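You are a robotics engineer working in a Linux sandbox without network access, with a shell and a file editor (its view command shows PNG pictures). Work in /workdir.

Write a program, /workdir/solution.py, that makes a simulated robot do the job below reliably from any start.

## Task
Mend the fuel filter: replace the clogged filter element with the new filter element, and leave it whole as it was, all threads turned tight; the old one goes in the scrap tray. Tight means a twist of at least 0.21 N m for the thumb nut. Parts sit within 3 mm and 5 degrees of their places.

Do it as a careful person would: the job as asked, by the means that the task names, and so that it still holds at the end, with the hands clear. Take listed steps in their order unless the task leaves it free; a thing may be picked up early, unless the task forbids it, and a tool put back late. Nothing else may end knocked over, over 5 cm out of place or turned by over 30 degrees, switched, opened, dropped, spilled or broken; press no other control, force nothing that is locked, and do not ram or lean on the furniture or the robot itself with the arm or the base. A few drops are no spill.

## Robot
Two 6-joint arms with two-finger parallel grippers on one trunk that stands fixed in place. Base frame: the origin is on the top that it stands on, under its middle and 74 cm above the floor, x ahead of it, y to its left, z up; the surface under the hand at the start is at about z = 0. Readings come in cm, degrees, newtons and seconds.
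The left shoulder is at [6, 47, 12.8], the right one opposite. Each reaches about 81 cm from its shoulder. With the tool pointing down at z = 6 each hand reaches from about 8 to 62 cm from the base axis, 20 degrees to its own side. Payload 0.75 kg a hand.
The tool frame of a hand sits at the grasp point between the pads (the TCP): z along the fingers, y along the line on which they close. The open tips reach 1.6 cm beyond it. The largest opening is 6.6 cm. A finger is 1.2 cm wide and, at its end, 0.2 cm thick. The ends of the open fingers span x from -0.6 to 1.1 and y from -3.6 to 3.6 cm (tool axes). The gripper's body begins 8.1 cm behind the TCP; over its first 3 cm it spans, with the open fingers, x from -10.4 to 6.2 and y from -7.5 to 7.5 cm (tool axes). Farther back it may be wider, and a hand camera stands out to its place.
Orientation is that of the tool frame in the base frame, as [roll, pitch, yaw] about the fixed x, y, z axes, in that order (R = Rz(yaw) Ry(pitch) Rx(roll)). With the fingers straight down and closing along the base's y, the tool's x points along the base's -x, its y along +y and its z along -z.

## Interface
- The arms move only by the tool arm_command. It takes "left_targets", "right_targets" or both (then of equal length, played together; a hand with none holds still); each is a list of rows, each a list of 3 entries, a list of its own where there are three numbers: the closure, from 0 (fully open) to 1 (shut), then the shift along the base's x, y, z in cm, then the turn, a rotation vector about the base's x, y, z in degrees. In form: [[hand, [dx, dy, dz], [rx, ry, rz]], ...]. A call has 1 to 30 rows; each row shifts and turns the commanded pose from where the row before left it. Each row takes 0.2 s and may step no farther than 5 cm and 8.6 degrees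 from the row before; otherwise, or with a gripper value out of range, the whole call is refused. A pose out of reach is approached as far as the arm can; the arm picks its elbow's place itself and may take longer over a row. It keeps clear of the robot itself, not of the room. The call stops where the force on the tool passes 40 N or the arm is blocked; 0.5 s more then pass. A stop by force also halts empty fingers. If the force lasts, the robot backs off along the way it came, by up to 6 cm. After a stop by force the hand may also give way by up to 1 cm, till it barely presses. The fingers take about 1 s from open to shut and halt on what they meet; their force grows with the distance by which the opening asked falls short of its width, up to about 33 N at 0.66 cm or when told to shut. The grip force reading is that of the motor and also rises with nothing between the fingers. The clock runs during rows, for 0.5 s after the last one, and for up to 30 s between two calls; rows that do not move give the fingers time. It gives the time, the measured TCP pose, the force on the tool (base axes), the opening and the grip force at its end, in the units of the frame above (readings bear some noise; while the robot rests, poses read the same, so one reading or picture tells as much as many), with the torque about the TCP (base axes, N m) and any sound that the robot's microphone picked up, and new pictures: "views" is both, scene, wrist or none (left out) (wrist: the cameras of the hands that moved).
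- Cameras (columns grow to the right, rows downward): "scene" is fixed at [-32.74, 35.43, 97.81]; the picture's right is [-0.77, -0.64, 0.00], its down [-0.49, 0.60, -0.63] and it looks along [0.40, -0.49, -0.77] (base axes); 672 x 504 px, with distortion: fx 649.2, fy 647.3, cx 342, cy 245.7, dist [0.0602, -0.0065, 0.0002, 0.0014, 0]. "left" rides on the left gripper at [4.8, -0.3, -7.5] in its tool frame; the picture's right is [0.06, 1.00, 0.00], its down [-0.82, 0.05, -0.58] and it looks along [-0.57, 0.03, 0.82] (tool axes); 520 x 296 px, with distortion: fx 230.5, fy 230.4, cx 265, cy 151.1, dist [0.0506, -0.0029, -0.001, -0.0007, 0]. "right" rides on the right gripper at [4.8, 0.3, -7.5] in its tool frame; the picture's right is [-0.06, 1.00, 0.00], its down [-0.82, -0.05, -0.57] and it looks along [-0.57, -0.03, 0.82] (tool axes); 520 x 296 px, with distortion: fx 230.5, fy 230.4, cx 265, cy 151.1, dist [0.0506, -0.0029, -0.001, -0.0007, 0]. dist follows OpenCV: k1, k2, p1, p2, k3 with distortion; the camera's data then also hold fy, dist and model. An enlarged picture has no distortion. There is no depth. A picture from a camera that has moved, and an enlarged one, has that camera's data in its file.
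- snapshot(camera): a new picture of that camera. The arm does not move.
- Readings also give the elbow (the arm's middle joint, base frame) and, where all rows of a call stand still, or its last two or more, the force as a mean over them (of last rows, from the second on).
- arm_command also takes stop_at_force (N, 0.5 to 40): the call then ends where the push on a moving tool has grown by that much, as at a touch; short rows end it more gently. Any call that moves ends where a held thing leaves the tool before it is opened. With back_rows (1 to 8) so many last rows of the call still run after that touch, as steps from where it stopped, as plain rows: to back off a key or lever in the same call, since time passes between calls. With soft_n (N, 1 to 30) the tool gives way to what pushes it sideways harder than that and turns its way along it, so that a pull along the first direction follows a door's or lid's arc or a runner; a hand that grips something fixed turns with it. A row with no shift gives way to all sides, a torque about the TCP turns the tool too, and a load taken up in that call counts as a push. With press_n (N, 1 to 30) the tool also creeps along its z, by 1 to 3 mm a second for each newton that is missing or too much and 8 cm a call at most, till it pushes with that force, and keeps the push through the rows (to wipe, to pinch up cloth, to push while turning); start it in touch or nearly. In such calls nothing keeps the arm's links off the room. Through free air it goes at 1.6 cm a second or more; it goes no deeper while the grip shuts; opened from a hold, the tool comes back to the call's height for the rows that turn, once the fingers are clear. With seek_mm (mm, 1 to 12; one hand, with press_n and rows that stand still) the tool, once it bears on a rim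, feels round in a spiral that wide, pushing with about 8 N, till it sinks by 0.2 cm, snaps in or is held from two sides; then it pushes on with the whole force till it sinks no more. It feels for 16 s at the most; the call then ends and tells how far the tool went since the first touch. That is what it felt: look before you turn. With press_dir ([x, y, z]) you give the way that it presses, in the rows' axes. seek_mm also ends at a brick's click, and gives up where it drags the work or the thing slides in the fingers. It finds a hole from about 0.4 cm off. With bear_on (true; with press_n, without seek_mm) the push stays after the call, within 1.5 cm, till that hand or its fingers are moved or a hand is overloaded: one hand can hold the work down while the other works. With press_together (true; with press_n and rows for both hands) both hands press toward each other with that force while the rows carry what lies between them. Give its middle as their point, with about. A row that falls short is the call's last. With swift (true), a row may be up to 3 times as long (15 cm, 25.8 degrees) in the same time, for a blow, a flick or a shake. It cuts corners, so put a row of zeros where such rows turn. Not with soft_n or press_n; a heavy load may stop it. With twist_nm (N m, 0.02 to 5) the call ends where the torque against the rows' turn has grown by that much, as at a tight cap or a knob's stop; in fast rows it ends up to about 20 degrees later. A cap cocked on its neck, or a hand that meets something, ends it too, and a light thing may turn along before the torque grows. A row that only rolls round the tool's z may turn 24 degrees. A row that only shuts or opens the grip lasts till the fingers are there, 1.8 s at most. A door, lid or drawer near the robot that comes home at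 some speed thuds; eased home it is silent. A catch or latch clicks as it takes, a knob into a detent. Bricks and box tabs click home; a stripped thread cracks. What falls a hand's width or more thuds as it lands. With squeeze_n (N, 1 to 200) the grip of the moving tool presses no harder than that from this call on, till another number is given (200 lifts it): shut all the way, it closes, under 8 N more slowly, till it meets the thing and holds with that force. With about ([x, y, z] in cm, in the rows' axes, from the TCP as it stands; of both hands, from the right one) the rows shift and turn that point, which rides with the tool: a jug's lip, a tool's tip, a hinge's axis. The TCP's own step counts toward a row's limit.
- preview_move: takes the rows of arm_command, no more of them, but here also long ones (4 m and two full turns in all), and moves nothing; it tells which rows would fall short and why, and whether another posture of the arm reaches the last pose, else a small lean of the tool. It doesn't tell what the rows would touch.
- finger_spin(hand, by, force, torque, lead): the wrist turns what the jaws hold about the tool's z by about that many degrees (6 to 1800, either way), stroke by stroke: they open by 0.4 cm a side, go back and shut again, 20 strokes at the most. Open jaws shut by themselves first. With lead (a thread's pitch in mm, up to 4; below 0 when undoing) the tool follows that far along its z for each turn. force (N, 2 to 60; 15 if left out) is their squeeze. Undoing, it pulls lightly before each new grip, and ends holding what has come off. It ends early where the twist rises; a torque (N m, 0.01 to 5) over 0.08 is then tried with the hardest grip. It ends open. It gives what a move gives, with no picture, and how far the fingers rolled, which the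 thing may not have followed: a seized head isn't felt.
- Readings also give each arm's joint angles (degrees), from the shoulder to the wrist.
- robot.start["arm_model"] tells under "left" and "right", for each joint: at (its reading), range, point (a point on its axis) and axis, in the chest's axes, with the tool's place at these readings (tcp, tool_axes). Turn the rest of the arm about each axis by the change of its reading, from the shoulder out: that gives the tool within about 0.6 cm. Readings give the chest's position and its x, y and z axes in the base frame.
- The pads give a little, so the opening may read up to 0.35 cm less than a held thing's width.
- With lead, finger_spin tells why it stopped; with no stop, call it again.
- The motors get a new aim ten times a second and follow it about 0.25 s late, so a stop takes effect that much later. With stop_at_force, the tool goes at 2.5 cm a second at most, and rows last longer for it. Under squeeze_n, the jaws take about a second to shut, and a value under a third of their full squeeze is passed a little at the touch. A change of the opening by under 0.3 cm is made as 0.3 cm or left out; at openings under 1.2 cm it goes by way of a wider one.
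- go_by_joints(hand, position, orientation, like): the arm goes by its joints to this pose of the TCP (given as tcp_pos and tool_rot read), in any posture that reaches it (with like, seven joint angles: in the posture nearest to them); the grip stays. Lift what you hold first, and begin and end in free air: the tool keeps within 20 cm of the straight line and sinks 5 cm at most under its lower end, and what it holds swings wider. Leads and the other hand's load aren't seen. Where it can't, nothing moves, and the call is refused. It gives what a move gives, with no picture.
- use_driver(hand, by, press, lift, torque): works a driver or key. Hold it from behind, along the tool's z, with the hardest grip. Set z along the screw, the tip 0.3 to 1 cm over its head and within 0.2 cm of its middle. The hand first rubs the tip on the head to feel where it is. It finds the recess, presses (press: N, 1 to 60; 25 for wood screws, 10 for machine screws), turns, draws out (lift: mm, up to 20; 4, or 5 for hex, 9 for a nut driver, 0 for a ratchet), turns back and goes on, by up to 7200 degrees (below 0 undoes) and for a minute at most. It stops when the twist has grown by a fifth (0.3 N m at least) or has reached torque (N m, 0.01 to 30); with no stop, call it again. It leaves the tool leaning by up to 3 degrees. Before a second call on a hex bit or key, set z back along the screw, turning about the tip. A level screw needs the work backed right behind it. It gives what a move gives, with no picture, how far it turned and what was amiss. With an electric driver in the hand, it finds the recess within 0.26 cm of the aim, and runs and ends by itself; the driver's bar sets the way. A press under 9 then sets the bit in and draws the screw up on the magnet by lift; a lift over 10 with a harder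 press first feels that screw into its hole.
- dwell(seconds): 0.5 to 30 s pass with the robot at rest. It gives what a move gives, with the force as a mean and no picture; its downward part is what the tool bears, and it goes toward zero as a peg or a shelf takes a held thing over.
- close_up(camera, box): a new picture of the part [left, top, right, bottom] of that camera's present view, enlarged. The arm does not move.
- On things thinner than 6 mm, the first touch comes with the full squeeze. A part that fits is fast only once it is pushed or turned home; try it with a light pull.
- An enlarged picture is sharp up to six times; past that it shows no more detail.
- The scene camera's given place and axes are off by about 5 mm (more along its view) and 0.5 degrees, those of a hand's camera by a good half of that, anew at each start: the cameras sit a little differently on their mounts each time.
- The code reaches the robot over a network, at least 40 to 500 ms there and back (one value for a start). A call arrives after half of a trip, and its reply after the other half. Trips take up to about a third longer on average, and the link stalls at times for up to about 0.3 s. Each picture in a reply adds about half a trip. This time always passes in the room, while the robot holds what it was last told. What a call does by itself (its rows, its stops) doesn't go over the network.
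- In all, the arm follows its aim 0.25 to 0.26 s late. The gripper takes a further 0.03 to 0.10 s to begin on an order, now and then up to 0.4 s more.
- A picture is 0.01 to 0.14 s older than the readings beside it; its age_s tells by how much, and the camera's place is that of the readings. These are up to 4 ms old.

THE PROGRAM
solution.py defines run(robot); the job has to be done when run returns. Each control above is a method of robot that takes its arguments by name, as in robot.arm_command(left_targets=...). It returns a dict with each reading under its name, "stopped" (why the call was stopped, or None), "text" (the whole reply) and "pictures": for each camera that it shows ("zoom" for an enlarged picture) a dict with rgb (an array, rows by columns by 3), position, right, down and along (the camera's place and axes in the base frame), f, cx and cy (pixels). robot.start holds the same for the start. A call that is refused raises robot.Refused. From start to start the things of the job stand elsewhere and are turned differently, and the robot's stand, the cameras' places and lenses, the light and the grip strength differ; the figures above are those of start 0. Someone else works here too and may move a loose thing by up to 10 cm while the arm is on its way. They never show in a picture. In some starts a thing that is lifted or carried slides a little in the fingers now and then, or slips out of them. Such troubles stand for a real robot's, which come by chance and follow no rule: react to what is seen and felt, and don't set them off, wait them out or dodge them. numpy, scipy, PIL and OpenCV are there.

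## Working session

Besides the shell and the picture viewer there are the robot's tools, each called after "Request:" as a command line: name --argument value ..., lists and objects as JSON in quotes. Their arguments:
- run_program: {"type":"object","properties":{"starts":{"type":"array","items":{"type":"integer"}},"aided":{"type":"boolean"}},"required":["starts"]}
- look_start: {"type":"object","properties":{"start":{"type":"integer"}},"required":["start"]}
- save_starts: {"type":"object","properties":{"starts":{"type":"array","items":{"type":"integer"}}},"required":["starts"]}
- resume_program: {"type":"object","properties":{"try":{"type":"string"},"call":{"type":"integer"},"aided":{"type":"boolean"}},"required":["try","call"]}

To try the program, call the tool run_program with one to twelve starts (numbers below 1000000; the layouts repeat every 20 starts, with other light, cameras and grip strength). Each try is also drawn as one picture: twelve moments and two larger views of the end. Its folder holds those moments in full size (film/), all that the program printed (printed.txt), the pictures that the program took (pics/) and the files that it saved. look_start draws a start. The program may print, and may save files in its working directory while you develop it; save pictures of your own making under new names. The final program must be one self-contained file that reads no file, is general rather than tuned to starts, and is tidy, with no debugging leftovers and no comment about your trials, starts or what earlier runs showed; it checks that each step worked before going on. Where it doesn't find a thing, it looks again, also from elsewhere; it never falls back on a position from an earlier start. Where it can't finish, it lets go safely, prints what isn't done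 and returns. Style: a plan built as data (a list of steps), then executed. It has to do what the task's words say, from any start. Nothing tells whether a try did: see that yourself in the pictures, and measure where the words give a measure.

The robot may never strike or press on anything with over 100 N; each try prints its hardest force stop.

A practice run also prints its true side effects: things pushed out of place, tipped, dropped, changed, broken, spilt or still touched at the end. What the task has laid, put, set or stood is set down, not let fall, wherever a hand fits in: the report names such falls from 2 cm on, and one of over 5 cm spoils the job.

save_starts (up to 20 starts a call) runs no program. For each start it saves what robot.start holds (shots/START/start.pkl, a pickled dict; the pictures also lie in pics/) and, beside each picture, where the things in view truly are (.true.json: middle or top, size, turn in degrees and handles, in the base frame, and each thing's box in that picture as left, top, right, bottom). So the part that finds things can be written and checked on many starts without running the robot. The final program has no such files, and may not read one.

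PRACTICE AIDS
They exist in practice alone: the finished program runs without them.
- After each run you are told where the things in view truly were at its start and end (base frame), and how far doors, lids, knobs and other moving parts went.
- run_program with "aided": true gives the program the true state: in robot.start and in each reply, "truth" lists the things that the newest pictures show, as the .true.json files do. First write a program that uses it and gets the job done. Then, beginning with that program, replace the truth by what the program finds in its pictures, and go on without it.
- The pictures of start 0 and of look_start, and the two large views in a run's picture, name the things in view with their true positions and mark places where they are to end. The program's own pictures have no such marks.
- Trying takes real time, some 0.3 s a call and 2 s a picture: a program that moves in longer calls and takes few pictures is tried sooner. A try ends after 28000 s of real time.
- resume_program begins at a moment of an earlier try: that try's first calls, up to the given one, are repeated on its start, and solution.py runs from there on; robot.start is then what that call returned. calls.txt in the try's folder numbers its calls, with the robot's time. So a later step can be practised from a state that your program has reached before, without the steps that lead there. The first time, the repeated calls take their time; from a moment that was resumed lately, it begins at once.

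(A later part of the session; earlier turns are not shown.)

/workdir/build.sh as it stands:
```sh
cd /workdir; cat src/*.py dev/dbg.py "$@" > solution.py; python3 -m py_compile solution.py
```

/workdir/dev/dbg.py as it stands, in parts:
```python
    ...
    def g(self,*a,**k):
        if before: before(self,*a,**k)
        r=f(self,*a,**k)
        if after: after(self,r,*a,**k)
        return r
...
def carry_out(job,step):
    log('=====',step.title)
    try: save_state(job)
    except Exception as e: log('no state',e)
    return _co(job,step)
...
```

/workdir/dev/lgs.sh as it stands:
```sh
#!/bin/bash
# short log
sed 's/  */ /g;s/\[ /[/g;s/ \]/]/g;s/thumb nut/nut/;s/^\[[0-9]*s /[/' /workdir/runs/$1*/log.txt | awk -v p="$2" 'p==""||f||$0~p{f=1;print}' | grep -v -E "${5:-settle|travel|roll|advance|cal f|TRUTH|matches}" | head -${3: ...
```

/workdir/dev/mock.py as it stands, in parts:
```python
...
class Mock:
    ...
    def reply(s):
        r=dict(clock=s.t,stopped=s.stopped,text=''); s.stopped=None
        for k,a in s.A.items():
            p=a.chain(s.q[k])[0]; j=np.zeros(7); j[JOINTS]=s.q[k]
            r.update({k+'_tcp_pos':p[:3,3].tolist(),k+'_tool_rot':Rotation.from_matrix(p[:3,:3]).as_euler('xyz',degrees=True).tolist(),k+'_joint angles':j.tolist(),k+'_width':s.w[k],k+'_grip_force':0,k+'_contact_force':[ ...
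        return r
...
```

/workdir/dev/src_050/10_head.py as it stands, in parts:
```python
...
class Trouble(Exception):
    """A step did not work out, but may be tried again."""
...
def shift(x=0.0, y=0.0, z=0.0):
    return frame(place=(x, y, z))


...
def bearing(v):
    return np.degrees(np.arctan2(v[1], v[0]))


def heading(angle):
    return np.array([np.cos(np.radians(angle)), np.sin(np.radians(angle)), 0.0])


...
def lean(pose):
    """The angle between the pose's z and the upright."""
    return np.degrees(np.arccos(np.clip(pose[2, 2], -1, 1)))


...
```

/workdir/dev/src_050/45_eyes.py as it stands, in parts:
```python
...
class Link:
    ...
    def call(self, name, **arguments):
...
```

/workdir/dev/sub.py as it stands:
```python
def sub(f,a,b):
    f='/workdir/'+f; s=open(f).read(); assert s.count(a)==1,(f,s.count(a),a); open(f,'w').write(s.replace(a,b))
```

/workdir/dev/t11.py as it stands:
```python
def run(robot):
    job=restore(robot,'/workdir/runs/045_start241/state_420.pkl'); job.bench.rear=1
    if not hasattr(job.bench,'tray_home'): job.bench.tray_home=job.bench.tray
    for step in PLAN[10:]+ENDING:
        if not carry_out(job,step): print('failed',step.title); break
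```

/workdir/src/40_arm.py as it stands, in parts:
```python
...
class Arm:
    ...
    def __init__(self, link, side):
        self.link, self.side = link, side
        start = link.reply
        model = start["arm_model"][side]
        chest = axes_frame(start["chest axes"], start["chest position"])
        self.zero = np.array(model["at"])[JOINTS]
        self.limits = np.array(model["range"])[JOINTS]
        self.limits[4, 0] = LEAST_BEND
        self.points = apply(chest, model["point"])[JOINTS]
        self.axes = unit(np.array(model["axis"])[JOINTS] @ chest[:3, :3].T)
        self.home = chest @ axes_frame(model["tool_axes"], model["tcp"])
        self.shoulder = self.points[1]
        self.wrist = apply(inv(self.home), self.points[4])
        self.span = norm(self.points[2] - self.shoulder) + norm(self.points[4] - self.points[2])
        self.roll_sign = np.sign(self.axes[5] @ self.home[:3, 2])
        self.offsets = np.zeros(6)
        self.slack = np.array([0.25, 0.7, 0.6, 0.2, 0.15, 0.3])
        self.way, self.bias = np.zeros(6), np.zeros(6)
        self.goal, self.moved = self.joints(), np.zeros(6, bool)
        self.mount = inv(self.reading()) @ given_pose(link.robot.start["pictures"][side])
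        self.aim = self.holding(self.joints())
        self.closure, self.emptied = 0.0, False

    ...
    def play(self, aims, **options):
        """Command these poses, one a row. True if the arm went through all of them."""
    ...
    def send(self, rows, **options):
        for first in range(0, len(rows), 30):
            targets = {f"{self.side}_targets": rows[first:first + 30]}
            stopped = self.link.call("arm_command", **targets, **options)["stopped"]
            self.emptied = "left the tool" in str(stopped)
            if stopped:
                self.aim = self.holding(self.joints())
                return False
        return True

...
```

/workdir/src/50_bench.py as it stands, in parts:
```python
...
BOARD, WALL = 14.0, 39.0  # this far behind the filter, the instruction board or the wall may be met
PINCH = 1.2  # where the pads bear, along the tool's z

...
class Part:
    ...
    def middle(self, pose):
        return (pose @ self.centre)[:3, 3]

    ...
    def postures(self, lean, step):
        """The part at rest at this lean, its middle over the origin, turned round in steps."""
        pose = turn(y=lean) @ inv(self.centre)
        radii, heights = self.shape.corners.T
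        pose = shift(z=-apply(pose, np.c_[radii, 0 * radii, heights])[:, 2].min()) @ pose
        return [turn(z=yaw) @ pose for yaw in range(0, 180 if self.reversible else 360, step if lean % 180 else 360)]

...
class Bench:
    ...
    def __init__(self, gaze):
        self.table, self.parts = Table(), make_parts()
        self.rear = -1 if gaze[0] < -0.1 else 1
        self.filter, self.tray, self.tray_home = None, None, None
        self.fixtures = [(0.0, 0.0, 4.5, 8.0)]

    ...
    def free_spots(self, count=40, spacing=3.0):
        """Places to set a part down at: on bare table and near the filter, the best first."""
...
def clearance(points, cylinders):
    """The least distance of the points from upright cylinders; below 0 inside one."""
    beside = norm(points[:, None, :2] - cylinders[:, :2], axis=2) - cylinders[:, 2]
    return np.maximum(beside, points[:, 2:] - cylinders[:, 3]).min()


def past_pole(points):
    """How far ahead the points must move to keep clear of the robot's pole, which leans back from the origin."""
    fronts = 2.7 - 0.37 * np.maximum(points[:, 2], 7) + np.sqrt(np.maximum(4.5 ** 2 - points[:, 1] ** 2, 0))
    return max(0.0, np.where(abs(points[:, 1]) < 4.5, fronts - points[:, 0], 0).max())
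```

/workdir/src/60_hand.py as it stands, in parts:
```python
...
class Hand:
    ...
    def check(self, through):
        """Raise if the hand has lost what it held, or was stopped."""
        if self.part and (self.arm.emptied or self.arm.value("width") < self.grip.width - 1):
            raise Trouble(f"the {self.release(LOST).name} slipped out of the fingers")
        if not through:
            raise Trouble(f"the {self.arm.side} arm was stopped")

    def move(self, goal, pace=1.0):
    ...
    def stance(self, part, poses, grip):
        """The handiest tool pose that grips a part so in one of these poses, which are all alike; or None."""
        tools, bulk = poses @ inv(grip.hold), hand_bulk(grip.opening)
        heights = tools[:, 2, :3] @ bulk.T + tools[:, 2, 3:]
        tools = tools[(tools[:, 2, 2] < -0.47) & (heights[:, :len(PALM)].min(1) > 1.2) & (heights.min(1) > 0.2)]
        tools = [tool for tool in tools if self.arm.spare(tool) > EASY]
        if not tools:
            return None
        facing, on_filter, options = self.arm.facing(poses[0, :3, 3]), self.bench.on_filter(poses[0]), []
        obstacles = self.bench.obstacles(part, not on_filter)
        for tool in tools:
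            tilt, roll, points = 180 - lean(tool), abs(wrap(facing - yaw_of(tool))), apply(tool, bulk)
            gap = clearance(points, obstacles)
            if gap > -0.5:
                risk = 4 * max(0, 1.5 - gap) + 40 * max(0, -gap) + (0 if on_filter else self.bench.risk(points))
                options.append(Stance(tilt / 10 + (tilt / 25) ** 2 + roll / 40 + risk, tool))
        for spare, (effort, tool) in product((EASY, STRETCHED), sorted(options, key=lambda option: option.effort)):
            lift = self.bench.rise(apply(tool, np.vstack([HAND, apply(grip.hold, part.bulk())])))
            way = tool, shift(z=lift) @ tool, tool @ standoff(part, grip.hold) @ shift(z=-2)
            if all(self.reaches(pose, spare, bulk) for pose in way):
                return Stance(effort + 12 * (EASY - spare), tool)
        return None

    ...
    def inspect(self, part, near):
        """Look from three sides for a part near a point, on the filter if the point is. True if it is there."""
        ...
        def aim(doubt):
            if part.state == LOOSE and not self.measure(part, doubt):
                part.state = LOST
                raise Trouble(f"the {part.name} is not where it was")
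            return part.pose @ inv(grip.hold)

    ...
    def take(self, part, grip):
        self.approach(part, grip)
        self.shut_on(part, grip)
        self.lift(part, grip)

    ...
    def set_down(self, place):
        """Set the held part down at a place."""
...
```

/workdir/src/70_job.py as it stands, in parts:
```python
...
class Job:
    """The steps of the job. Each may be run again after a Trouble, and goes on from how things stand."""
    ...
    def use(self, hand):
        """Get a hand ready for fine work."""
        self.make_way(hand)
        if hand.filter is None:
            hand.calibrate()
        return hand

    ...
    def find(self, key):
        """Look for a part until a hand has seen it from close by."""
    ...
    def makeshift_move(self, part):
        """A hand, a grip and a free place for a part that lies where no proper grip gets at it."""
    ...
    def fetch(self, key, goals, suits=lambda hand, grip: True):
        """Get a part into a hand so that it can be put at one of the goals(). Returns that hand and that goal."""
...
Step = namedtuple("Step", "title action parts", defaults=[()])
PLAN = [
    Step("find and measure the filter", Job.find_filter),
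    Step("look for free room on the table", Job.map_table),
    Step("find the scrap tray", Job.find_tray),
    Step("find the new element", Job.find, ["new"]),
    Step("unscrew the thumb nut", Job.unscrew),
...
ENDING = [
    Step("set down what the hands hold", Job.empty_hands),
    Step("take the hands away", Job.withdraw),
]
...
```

```bash
cd /workdir && grep -E "^\[[0-9]+s #(51[0-9]|52[01])\]" runs/051_start241/log.txt | cut -c1-70; tail -12 runs/051_start241/calls.txt | tr '\n' ';'; grep -h -A3 -B3 TEXT runs/037_start225/log.txt | sed 's/  */ /g' | cut -c1-170 | head -30
```

```text
[949s #510]   advance -> None n 9 end [ 0.13 -0.07  0.01] Fz [1, 1, 0,
[949s #511]   measure thumb nut 0.6 True (0.4, [0.0, -0.05, -0.14, 0.3
[952s #514] TEXT ["left hand out of reach, approached as far as the ar
[954s #516]   settle [-0.08  0.12 -0.13  0.35  0.16  0.09] F [-0.5  1.
[956s #517]  closed thumb nut 3.18 29.7
[957s #518] TEXT ["left hand out of reach, approached as far as the ar
[958s #519] STOPPED arm_command stopped in row 3 (left hand): the forc
[958s #519] TEXT ["left hand out of reach, approached as far as the ar
[958s #519] PRINT start the thumb nut on its thread: the left arm was 
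[958s #519]  next move thumb nut left grip tilt -110 w 3.1 to [40.5   
[966s #520] TEXT ["left hand out of reach, approached as far as the ar
[969s #521] STOPPED arm_command stopped in row 13 (left hand): the for
[969s #521] PRINT start the thumb nut on its thread: the left arm was 
[969s #521] PRINT failed start the thumb nut on its thread
510 949.4 s arm_command;511 949.5 s close_up;512 950.6 s arm_command;513 951.5 s arm_command;514 952.4 s arm_command;515 953.3 s arm_command;516 954.2 s arm_command;517 955.8 s arm_command;518 956.7 s arm_command;519 958.1 s arm_command;520 965.5 s arm_command;521 968.6 s arm_command;[381s #222] travel right [ 21.78 -37.75 5.58] tilt 50 j6 150 err [-0.12 0.08 0.09 0.12 0.15 0.12]
[384s #224] hold thumb nut [0.9, 0.93, 0.73] d [ 0.05 -0.01 0.04 0.02 1.93 0.02] [ 22.25 -38.72 4.89] lean 87 to 120 true [22.6, -38.6, 4.8] tilt 89 yaw -152.0
[389s #229] settle [-0. 0.04 0.04 0.3 -0.03 -0.2 ] F [-0.8 -1.3 -1. ]
[393s #234] TEXT ["right hand out of reach, approached as far as the arm can: row 1 (row 1: the arm would meet the robot's body; short by 0.5 cm and 0.0 degrees)"]
[394s #235] TEXT ["right hand out of reach, approached as far as the arm can: row 1 (row 1: the arm would meet the robot's body; short by 0.5 cm and 0.0 degrees)"]
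[395s #236] TEXT ["right hand out of reach, approached as far as the arm can: row 1 (row 1: the arm would meet the robot's body; short by 0.5 cm and 0.0 degrees)"]
[395s #237] TEXT ["right hand out of reach, approached as far as the arm can: row 1 (row 1: the arm would meet the robot's body; short by 0.5 cm and 0.0 degrees)"]
[396s #238] TEXT ["right hand out of reach, approached as far as the arm can: row 1 (row 1: the arm would meet the robot's body; short by 0.5 cm and 0.0 degrees)"]
[396s #238] advance -> None n 9 end [-0.01 -0. 0.62] Fz [-1, 0, 1, 1, 1, 0, 0, 0, 0] Fxy [0.3 0. ]
[398s #240] released thumb nut 3 [ 22.44 -39.17 4.41] lean 90 to 120
[411s #244] travel right [ 13.67 -43.81 22. ] tilt 0 j6 -3 err [-0. 0.23 0.13 1.39 -1.84 1.05]
```

```bash
cd /workdir && python3 - <<'E'
exec(open('dev/sub.py').read())
sub('src/40_arm.py','''            stopped = self.link.call("arm_command", **targets, **options)["stopped"]
            self.emptied = "left the tool" in str(stopped)
            if stopped:
''','''            reply = self.link.call("arm_command", **targets, **options)
            self.emptied, self.hemmed_in = "left the tool" in str(reply["stopped"]), "robot's body" in reply["text"]
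            if reply["stopped"] or "out of reach" in reply["text"]:
''')
sub('src/40_arm.py','self.closure, self.emptied = 0.0, False','self.closure, self.emptied, self.hemmed_in = 0.0, False, False')
sub('src/60_hand.py','''        """Raise if the hand has lost what it held, or was stopped."""
''','''        """Raise if the hand has lost what it held, or was stopped. It backs away from the robot's own body."""
''')
sub('src/60_hand.py','''        if not through:
            raise Trouble(f"the {self.arm.side} arm was stopped")
''','''        if self.arm.hemmed_in:
            self.arm.play([shift(*1.5 * heading(bearing(self.arm.aim[:2, 3]))) @ self.arm.aim @ shift(z=-1.5)])
        if not through:
            raise Trouble(f"the {self.arm.side} arm was stopped")
''')
sub('src/50_bench.py','''def past_pole(points):
    """How far ahead the points must move to keep clear of the robot's pole, which leans back from the origin."""
    fronts = 2.7 - 0.37 * np.maximum(points[:, 2], 7) + np.sqrt(np.maximum(4.5 ** 2 - points[:, 1] ** 2, 0))
    return max(0.0, np.where(abs(points[:, 1]) < 4.5, fronts - points[:, 0], 0).max())
''','''def off_pole(points):
    """The level offsets of points from the robot's pole, which leans back from the origin."""
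    return np.c_[points[:, 0] - 2.7 + 0.37 * np.maximum(points[:, 2], 7), points[:, 1]]


def past_pole(points):
    """How far ahead the points must move to keep clear of the pole."""
    x, y = off_pole(points).T
    return max(0.0, np.where(abs(y) < POLE, np.sqrt(np.maximum(POLE ** 2 - y ** 2, 0)) - x, 0).max())
''')
sub('src/50_bench.py','PINCH = 1.2 ','POLE = 4.5  # the hands keep this far from the axis of the robot\'s pole\nPINCH = 1.2 ')
sub('src/50_bench.py','self.fixtures = [(0.0, 0.0, 4.5, 8.0)]','self.fixtures = [(0.0, 0.0, POLE, 8.0)]')
sub('src/60_hand.py','            gap = clearance(points, obstacles)\n','            gap = min(clearance(points, obstacles), norm(off_pole(points), axis=1).min() - POLE - 0.4)\n')
E
cat > dev/t12.py <<'E'
def _lay(job,key,lean_):
    part=job.bench.parts[key]
    hand,spot=job.fetch(key,lambda:[spot@p for spot in job.bench.free_spots(4,9) for p in part.postures(lean_,60)]); hand.set_down(spot); job.find(key)
def _skew(job,k):
    part=job.bench.parts['nut']; M=part.makeshifts; A=[g for g in M if g.tilt is None]
    if lean(part.pose)<45 or lean(part.pose)>135: _lay(job,'nut',90)
    part.makeshifts=[g for i,g in enumerate(A) if (i//9)%12==k]
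    try: hand,grip,stop=job.makeshift_move(part)
    finally: part.makeshifts=M
    job.use(hand); hand.take(part,grip); hand.set_down(stop)
    if not hand.inspect(part,part.middle(part.pose)): job.find('nut')
STAGE=PLAN[:6]+[Step(f'skew {15*k}',_skew,[k]) for k in (2,3,4,8,11)]+PLAN[6:]
ATTEMPTS=3
def run(robot):
    job=Job(robot)
    for step in STAGE:
        if not carry_out(job,step): carry_out(job,ENDING[0])
    carry_out(job,ENDING[1])
E
./build.sh dev/t11.py && dev/at.sh "13,5:19 12,-10:0"
```

```text
12,-10 0 716s leaflet 9.0 pole 0.0 cpu 8 calr (0,-21) r0 (26,-20) r20 (15,10) r0 r0 r0
13,5 19 780s leaflet 9.0 pole 0.0 cpu 9 call calr (26,15) l0 (0,18) r10 (10,-18) l0 l0 l0
```

Request:
resume_program --try "045_start241" --call 420 --aided true

```text
start 241: the program ran to its end; ended at 732 s after 12 calls; force stops 0; side effects: none; picture: runs/052_start241/film.png
truly, at the start (base frame, cm): new filter element middle [37.2, -13.5, 4.1], turned -56.0 degrees; filter cover middle [27.0, 5.0, 9.7], turned -90.0 degrees; thumb nut middle [27.0, 5.0, 13.5], turned -90.0 degrees; scrap top [30.0, 26.0, 0.4], turned -90.0 degrees; scrap tray middle [30.0, 26.0, 1.8], turned -90.0 degrees; valve pack middle [29.4, 41.0, 1.1], turned 180.0 degrees; leaflet middle [59.1, -1.4, 13.3], turned -94.0 degrees; ball bearing middle [3.4, 9.0, 0.7], turned -97.0 degrees
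truly, at the end (base frame, cm): filter cover middle [26.9, 5.0, 9.7], turned -92.0 degrees; thumb nut middle [2.4, 6.1, 1.7], turned 32.0 degrees; clogged filter element middle [29.7, 26.9, 4.5], turned -66.0 degrees; scrap top [30.0, 26.0, 0.4], turned -90.0 degrees; ball bearing middle [3.3, 9.3, 0.7], turned -97.0 degrees; scrap tray middle [30.0, 26.0, 1.8], turned -90.0 degrees; duct tape middle [59.0, -50.0, 2.4], turned -30.0 degrees
start the thumb nut on its thread: the thumb nut is not where it was
start the thumb nut on its thread: no hand can move the thumb nut
start the thumb nut on its thread: no hand can move the thumb nut
start the thumb nut on its thread: no hand can move the thumb nut
start the thumb nut on its thread: no hand can move the thumb nut
start the thumb nut on its thread: no hand can move the thumb nut
start the thumb nut on its thread: no hand can move the thumb nut
start the thumb nut on its thread: no hand can move the thumb nut
failed start the thumb nut on its thread
```

```bash
cd /workdir && dev/lgs.sh 052_start241 "" 300 170 "cal f|matches|judge|settle|travel|advance|roll -|PRINT.*not where" | tail -32; ./build.sh dev/t12.py
```

```text
[#420] ===== start the nut on its thread
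[#420] next move nut left grip tilt -60 w 3.1 to [40.5 6. 1.61] lean 90 to 45 STOP cpu 6.8
[#424] measure nut 2.5 False (0.22, [0.4, 0.44, -0.07, -0.16, 0.03, -1.03]) [1.94 6.17 1.61] lean 89 to 79 true [2.4, 6.1, 1.7] tilt 141 yaw 32.0
[#432] inspected nut [2.1 6.6 1.61] True [2.08 6.14 1.61] lean 91 to 78 true [2.4, 6.1, 1.7] tilt 141 yaw 32.0
[#432] PRINT start the nut on its thread: no hand can move the thumb nut
[#432] PRINT start the nut on its thread: no hand can move the thumb nut
[#432] PRINT start the nut on its thread: no hand can move the thumb nut
[#432] PRINT start the nut on its thread: no hand can move the thumb nut
[#432] PRINT start the nut on its thread: no hand can move the thumb nut
[#432] PRINT start the nut on its thread: no hand can move the thumb nut
[#432] PRINT start the nut on its thread: no hand can move the thumb nut
[#432] PRINT failed start the nut on its thread
```

Request:
run_program --starts '[1,0]' --aided true

```text
start 1: the program ran to its end; ended at 1155 s after 717 calls; force stops 0; side effects: none; picture: runs/053_start1/film.png
truly, at the start (base frame, cm): new filter element middle [37.2, -13.5, 4.1], turned -56.0 degrees; filter cover middle [27.0, 5.0, 9.7], turned -90.0 degrees; thumb nut middle [27.0, 5.0, 13.5], turned -90.0 degrees; scrap top [30.0, 26.0, 0.4], turned -90.0 degrees; scrap tray middle [30.0, 26.0, 1.8], turned -90.0 degrees; valve pack middle [29.4, 41.0, 1.1], turned 180.0 degrees; leaflet middle [59.1, -1.4, 13.3], turned -94.0 degrees; ball bearing middle [3.4, 9.0, 0.7], turned -97.0 degrees
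truly, at the end (base frame, cm): filter cover middle [27.0, 5.0, 9.7], turned -97.0 degrees; thumb nut middle [27.0, 5.0, 13.5], turned -115.0 degrees; clogged filter element middle [30.5, 27.7, 4.5], turned -109.0 degrees; valve pack middle [29.4, 41.0, 1.1], turned 180.0 degrees; scrap tray middle [30.0, 26.0, 1.8], turned -90.0 degrees; duct tape middle [59.0, -50.0, 2.4], turned -30.0 degrees
skew 30: no hand can move the thumb nut
skew 30: no hand can move the thumb nut
skew 30: no hand can move the thumb nut
skew 45: no hand can move the thumb nut
skew 45: no hand can move the thumb nut
skew 45: no hand can move the thumb nut
skew 60: no hand can move the thumb nut
skew 60: no hand can move the thumb nut
skew 60: no hand can move the thumb nut
skew 120: no hand can move the thumb nut
skew 120: no hand can move the thumb nut
skew 120: no hand can move the thumb nut

start 0: the program ran to its end; ended at 1128 s after 639 calls; force stops 0; side effects: none; picture: runs/053_start0/film.png
truly, at the start (base frame, cm): new filter element middle [12.9, -23.5, 4.1], turned -125.0 degrees; filter cover middle [12.0, -10.0, 9.7], turned -90.0 degrees; thumb nut middle [12.0, -10.0, 13.5], turned -90.0 degrees; scrap top [15.0, 11.0, 0.4], turned -90.0 degrees; duct tape middle [44.0, -65.0, 2.4], turned -30.0 degrees; valve pack middle [14.4, 26.0, 1.1], turned 180.0 degrees; leaflet middle [40.3, -6.0, 13.3], turned -72.0 degrees
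truly, at the end (base frame, cm): 
skew 30: the thumb nut slipped out of the fingers
skew 30: the right arm was stopped
skew 30: the right arm was stopped
skew 45: the right arm was stopped
skew 45: the right arm was stopped
skew 45: the right arm was stopped
skew 60: the right arm was stopped
skew 60: the right arm was stopped
skew 60: the right arm was stopped
skew 120: the right arm was stopped
skew 120: the right arm was stopped
skew 120: the right arm was stopped
skew 165: the right arm was stopped
skew 165: the right arm was stopped
skew 165: the right arm was stopped
put the cover on: the cover is not where it was
start the thumb nut on its thread: the right arm was stopped
start the thumb nut on its thread: the right arm was stopped
start the thumb nut on its thread: the right arm was stopped
turn the thumb nut tight: the right arm was stopped
turn the thumb nut tight: the right arm was stopped
turn the thumb nut tight: the right arm was stopped
```

```bash
cd /workdir; ls; ls src dev; wc -l src/*; cat dev/t12.py; cat dev/lgs.sh
```

```text
__pycache__
build.sh
clean.sh
dev
mont.py
pics
runs
shots
solution.py
src
start0
dev:
__pycache__
at.sh
cal.py
clean_039.py
clean_046.py
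dbg.py
err.py
exp1.py
exp10.py
exp11.py
exp2.py
exp3.py
exp4.py
exp5.py
exp6.py
exp7.py
exp8.py
exp9.py
feas.py
geo.pkl
geo.py
geo2.py
lay.py
lg.sh
lgs.sh
lib.py
lib0.py
maps.py
mk.sh
mock.py
plot.py
pole.py
refit.py
res9.py
src_029
src_034
src_038
src_050
stage.py
stage2.py
sub.py
t1.py
t10.py
t11.py
t12.py
t2.py
t3.py
t4.py
t5.py
t6.py
t7.py
t8.py
t9.py
tbare.py
tcls.py
tfind.py
trk.py

src:
10_head.py
20_shapes.py
30_vision.py
35_finding.py
40_arm.py
45_eyes.py
50_bench.py
60_hand.py
65_nut.py
70_job.py
  119 src/10_head.py
  166 src/20_shapes.py
  149 src/30_vision.py
  150 src/35_finding.py
  194 src/40_arm.py
  107 src/45_eyes.py
  189 src/50_bench.py
  383 src/60_hand.py
   92 src/65_nut.py
  349 src/70_job.py
 1898 total
def _lay(job,key,lean_):
    part=job.bench.parts[key]
    hand,spot=job.fetch(key,lambda:[spot@p for spot in job.bench.free_spots(4,9) for p in part.postures(lean_,60)]); hand.set_down(spot); job.find(key)
def _skew(job,k):
    part=job.bench.parts['nut']; M=part.makeshifts; A=[g for g in M if g.tilt is None]
    if lean(part.pose)<45 or lean(part.pose)>135: _lay(job,'nut',90)
    part.makeshifts=[g for i,g in enumerate(A) if (i//9)%12==k]
    try: hand,grip,stop=job.makeshift_move(part)
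    finally: part.makeshifts=M
    job.use(hand); hand.take(part,grip); hand.set_down(stop)
    if not hand.inspect(part,part.middle(part.pose)): job.find('nut')
STAGE=PLAN[:6]+[Step(f'skew {15*k}',_skew,[k]) for k in (2,3,4,8,11)]+PLAN[6:]
ATTEMPTS=3
def run(robot):
    job=Job(robot)
    for step in STAGE:
        if not carry_out(job,step): carry_out(job,ENDING[0])
    carry_out(job,ENDING[1])
#!/bin/bash
# short log
sed 's/  */ /g;s/\[ /[/g;s/ \]/]/g;s/thumb nut/nut/;s/^\[[0-9]*s /[/' /workdir/runs/$1*/log.txt | awk -v p="$2" 'p==""||f||$0~p{f=1;print}' | grep -v -E "${5:-settle|travel|roll|advance|cal f|TRUTH|matches}" | head -${3:-60} | cut -c1-${4:-190}
```

```bash
cd /workdir; diff -r dev/src_050 src
```

```text
diff -r dev/src_050/20_shapes.py src/20_shapes.py
157c157,164
< HAND = np.vstack([PALM] + [(FINGER + (0, 3.3, 0)) * (1, side, 1) for side in (1, -1)])
---
> OPEN_WIDTH = 6.6
> 
> 
> def hand_bulk(opening):
>     return np.vstack([PALM] + [(FINGER + (0, opening / 2, 0)) * (1, side, 1) for side in (1, -1)])
> 
> 
> HAND = hand_bulk(OPEN_WIDTH)
diff -r dev/src_050/40_arm.py src/40_arm.py
4d3
< OPEN_WIDTH = 6.6
37c36
<         self.closure, self.emptied = 0.0, False
---
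>         self.closure, self.emptied, self.hemmed_in = 0.0, False, False
124,126c123,125
<             stopped = self.link.call("arm_command", **targets, **options)["stopped"]
<             self.emptied = "left the tool" in str(stopped)
<             if stopped:
---
>             reply = self.link.call("arm_command", **targets, **options)
>             self.emptied, self.hemmed_in = "left the tool" in str(reply["stopped"]), "robot's body" in reply["text"]
>             if reply["stopped"] or "out of reach" in reply["text"]:
diff -r dev/src_050/50_bench.py src/50_bench.py
7a8
> POLE = 4.5  # the hands keep this far from the axis of the robot's pole
10,11c11,12
< # hold is the part's pose in the tool frame, and tilt the angle between the hand and the part's axis.
< Grip = namedtuple("Grip", "hold width tilt")
---
> # hold is the part's pose in the tool frame, and tilt the angle between the hand and the part's axis: None if askew.
> Grip = namedtuple("Grip", "hold width tilt opening", defaults=[OPEN_WIDTH])
23a25
>     makeshifts are grips that serve only to get it out of a tight corner.
26c28
<     def __init__(self, name, shape, pieces, seat, leans, perches, grips):
---
>     def __init__(self, name, shape, pieces, seat, leans, perches, grips, makeshifts=()):
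28c30
<         self.leans, self.perches, self.grips = leans, perches, grips
---
>         self.leans, self.perches, self.grips, self.makeshifts = leans, perches, grips, makeshifts
68a71
>     by_rim = grips(1.05, 3.1, range(-170, 181, 10))
70,71c73,76
<     parts = {"nut": Part("thumb nut", NUT, NUT_PIECES, 12.6, (0, 90, 180), (13.2, 10.8),
<                          grips(1.05, 3.1, range(-170, 181, 10)) + by_faces),
---
>     askew = [Grip(shift(z=PINCH) @ inv(hand_pose((0, 0, 0), yaw, tilt)) @ turn(x=90) @ shift(z=-0.9), 1.75, None)
>              for yaw in range(0, 360, 15) for tilt in range(-30, 51, 10)]
>     parts = {"nut": Part("thumb nut", NUT, NUT_PIECES, 12.6, (0, 90, 180), (13.2, 10.8), by_rim + by_faces,
>                          [grip._replace(opening=4.8) for grip in by_rim + askew]),
93c98
<         self.fixtures = [(0.0, 0.0, 4.5, 8.0)]
---
>         self.fixtures = [(0.0, 0.0, POLE, 8.0)]
173a179,183
> def off_pole(points):
>     """The level offsets of points from the robot's pole, which leans back from the origin."""
>     return np.c_[points[:, 0] - 2.7 + 0.37 * np.maximum(points[:, 2], 7), points[:, 1]]
> 
> 
175,177c185,187
<     """How far ahead the points must move to keep clear of the robot's pole, which leans back from the origin."""
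<     fronts = 2.7 - 0.37 * np.maximum(points[:, 2], 7) + np.sqrt(np.maximum(4.5 ** 2 - points[:, 1] ** 2, 0))
<     return max(0.0, np.where(abs(points[:, 1]) < 4.5, fronts - points[:, 0], 0).max())
---
>     """How far ahead the points must move to keep clear of the pole."""
>     x, y = off_pole(points).T
>     return max(0.0, np.where(abs(y) < POLE, np.sqrt(np.maximum(POLE ** 2 - y ** 2, 0)) - x, 0).max())
diff -r dev/src_050/60_hand.py src/60_hand.py
26c26
<         """Raise if the hand has lost what it held, or was stopped."""
---
>         """Raise if the hand has lost what it held, or was stopped. It backs away from the robot's own body."""
28a29,30
>         if self.arm.hemmed_in:
>             self.arm.play([shift(*1.5 * heading(bearing(self.arm.aim[:2, 3]))) @ self.arm.aim @ shift(z=-1.5)])
94,95c96,97
<     def reaches(self, pose, spare=EASY):
<         points = apply(pose, HAND)
---
>     def reaches(self, pose, spare=EASY, bulk=HAND):
>         points = apply(pose, bulk)
115,118c117,120
<     def stance(self, part, poses, hold):
<         """The handiest tool pose that holds a part so in one of these poses, which are all alike; or None."""
<         tools = poses @ inv(hold)
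<         heights = tools[:, 2, :3] @ HAND.T + tools[:, 2, 3:]
---
>     def stance(self, part, poses, grip):
>         """The handiest tool pose that grips a part so in one of these poses, which are all alike; or None."""
>         tools, bulk = poses @ inv(grip.hold), hand_bulk(grip.opening)
>         heights = tools[:, 2, :3] @ bulk.T + tools[:, 2, 3:]
126,127c128,129
<             tilt, roll, points = 180 - lean(tool), abs(wrap(facing - yaw_of(tool))), apply(tool, HAND)
<             gap = clearance(points, obstacles)
---
>             tilt, roll, points = 180 - lean(tool), abs(wrap(facing - yaw_of(tool))), apply(tool, bulk)
>             gap = min(clearance(points, obstacles), norm(off_pole(points), axis=1).min() - POLE - 0.4)
132,134c134,136
<             lift = self.bench.rise(apply(tool, np.vstack([HAND, apply(hold, part.bulk())])))
<             way = tool, shift(z=lift) @ tool, tool @ standoff(part, hold) @ shift(z=-2)
<             if all(self.reaches(pose, spare) for pose in way):
---
>             lift = self.bench.rise(apply(tool, np.vstack([HAND, apply(grip.hold, part.bulk())])))
>             way = tool, shift(z=lift) @ tool, tool @ standoff(part, grip.hold) @ shift(z=-2)
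>             if all(self.reaches(pose, spare, bulk) for pose in way):
249c251
<         self.arm.grip(OPEN_WIDTH)
---
>         self.arm.grip(grip.opening)
252c254
<         stance = self.stance(part, self.alike(part, part.pose, **choice), grip.hold)
---
>         stance = self.stance(part, self.alike(part, part.pose, **choice), grip)
275c277
<             tips = apply(self.arm.pose(), [(0, side * 3.4, 1.6) for side in (1, -1)])
---
>             tips = apply(self.arm.pose(), [(0, side * (grip.opening / 2 + 0.1), 1.6) for side in (1, -1)])
282,283c284,285
<         if abs(self.arm.grip(0) - grip.width) > 0.45:
<             self.arm.grip(OPEN_WIDTH)
---
>         if not -0.45 < self.arm.grip(0) - grip.width < (2 if grip.tilt is None else 0.45):
>             self.arm.grip(grip.opening)
299c301
<         stance = self.stance(self.part, self.alike(self.part, place, **choice), self.grip.hold)
---
>         stance = self.stance(self.part, self.alike(self.part, place, **choice), self.grip)
348c350
<         ways = [[self.stance(TRAY_WALL, np.array([place @ wall]), grip.hold) for place in (self.bench.tray, goal)]
---
>         ways = [[self.stance(TRAY_WALL, np.array([place @ wall]), grip) for place in (self.bench.tray, goal)]
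diff -r dev/src_050/70_job.py src/70_job.py
146c146
<             stances = [hand.stance(part, poses[hand], grip.hold) for hand, grip in holds]
---
>             stances = [hand.stance(part, poses[hand], grip) for hand, grip in holds]
165c165
<             raise Trouble(f"no hand can move the {part.name}")
---
>             return self.makeshift_move(part)
167a168,179
>     def makeshift_move(self, part):
>         """A hand, a grip and a free place for a part that lies where no proper grip gets at it."""
>         stops = [spot @ posture for spot in self.bench.free_spots(5, 9) for posture in part.rests(45)]
>         ways = [(hand.stance(part, hand.alike(part, part.pose), grip), hand, grip)
>                 for hand, grip in product(self.hands, part.makeshifts) if part.state == LOOSE]
>         for stance, hand, grip in sorted((way for way in ways if way[0]), key=lambda way: way[0].effort):
>             for stop in stops:
>                 there = hand.stance(part, hand.alike(part, stop), grip)
>                 if there and there.effort < stance.effort + 3:
>                     return hand, grip, stop
>         raise Trouble(f"no hand can move the {part.name}")
> 
203c215
<                     if main.stance(part, main.alike(part, spot, range(-45, 46, 15)), part.upright.hold):
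---
>                     if main.stance(part, main.alike(part, spot, range(-45, 46, 15)), part.upright):
```

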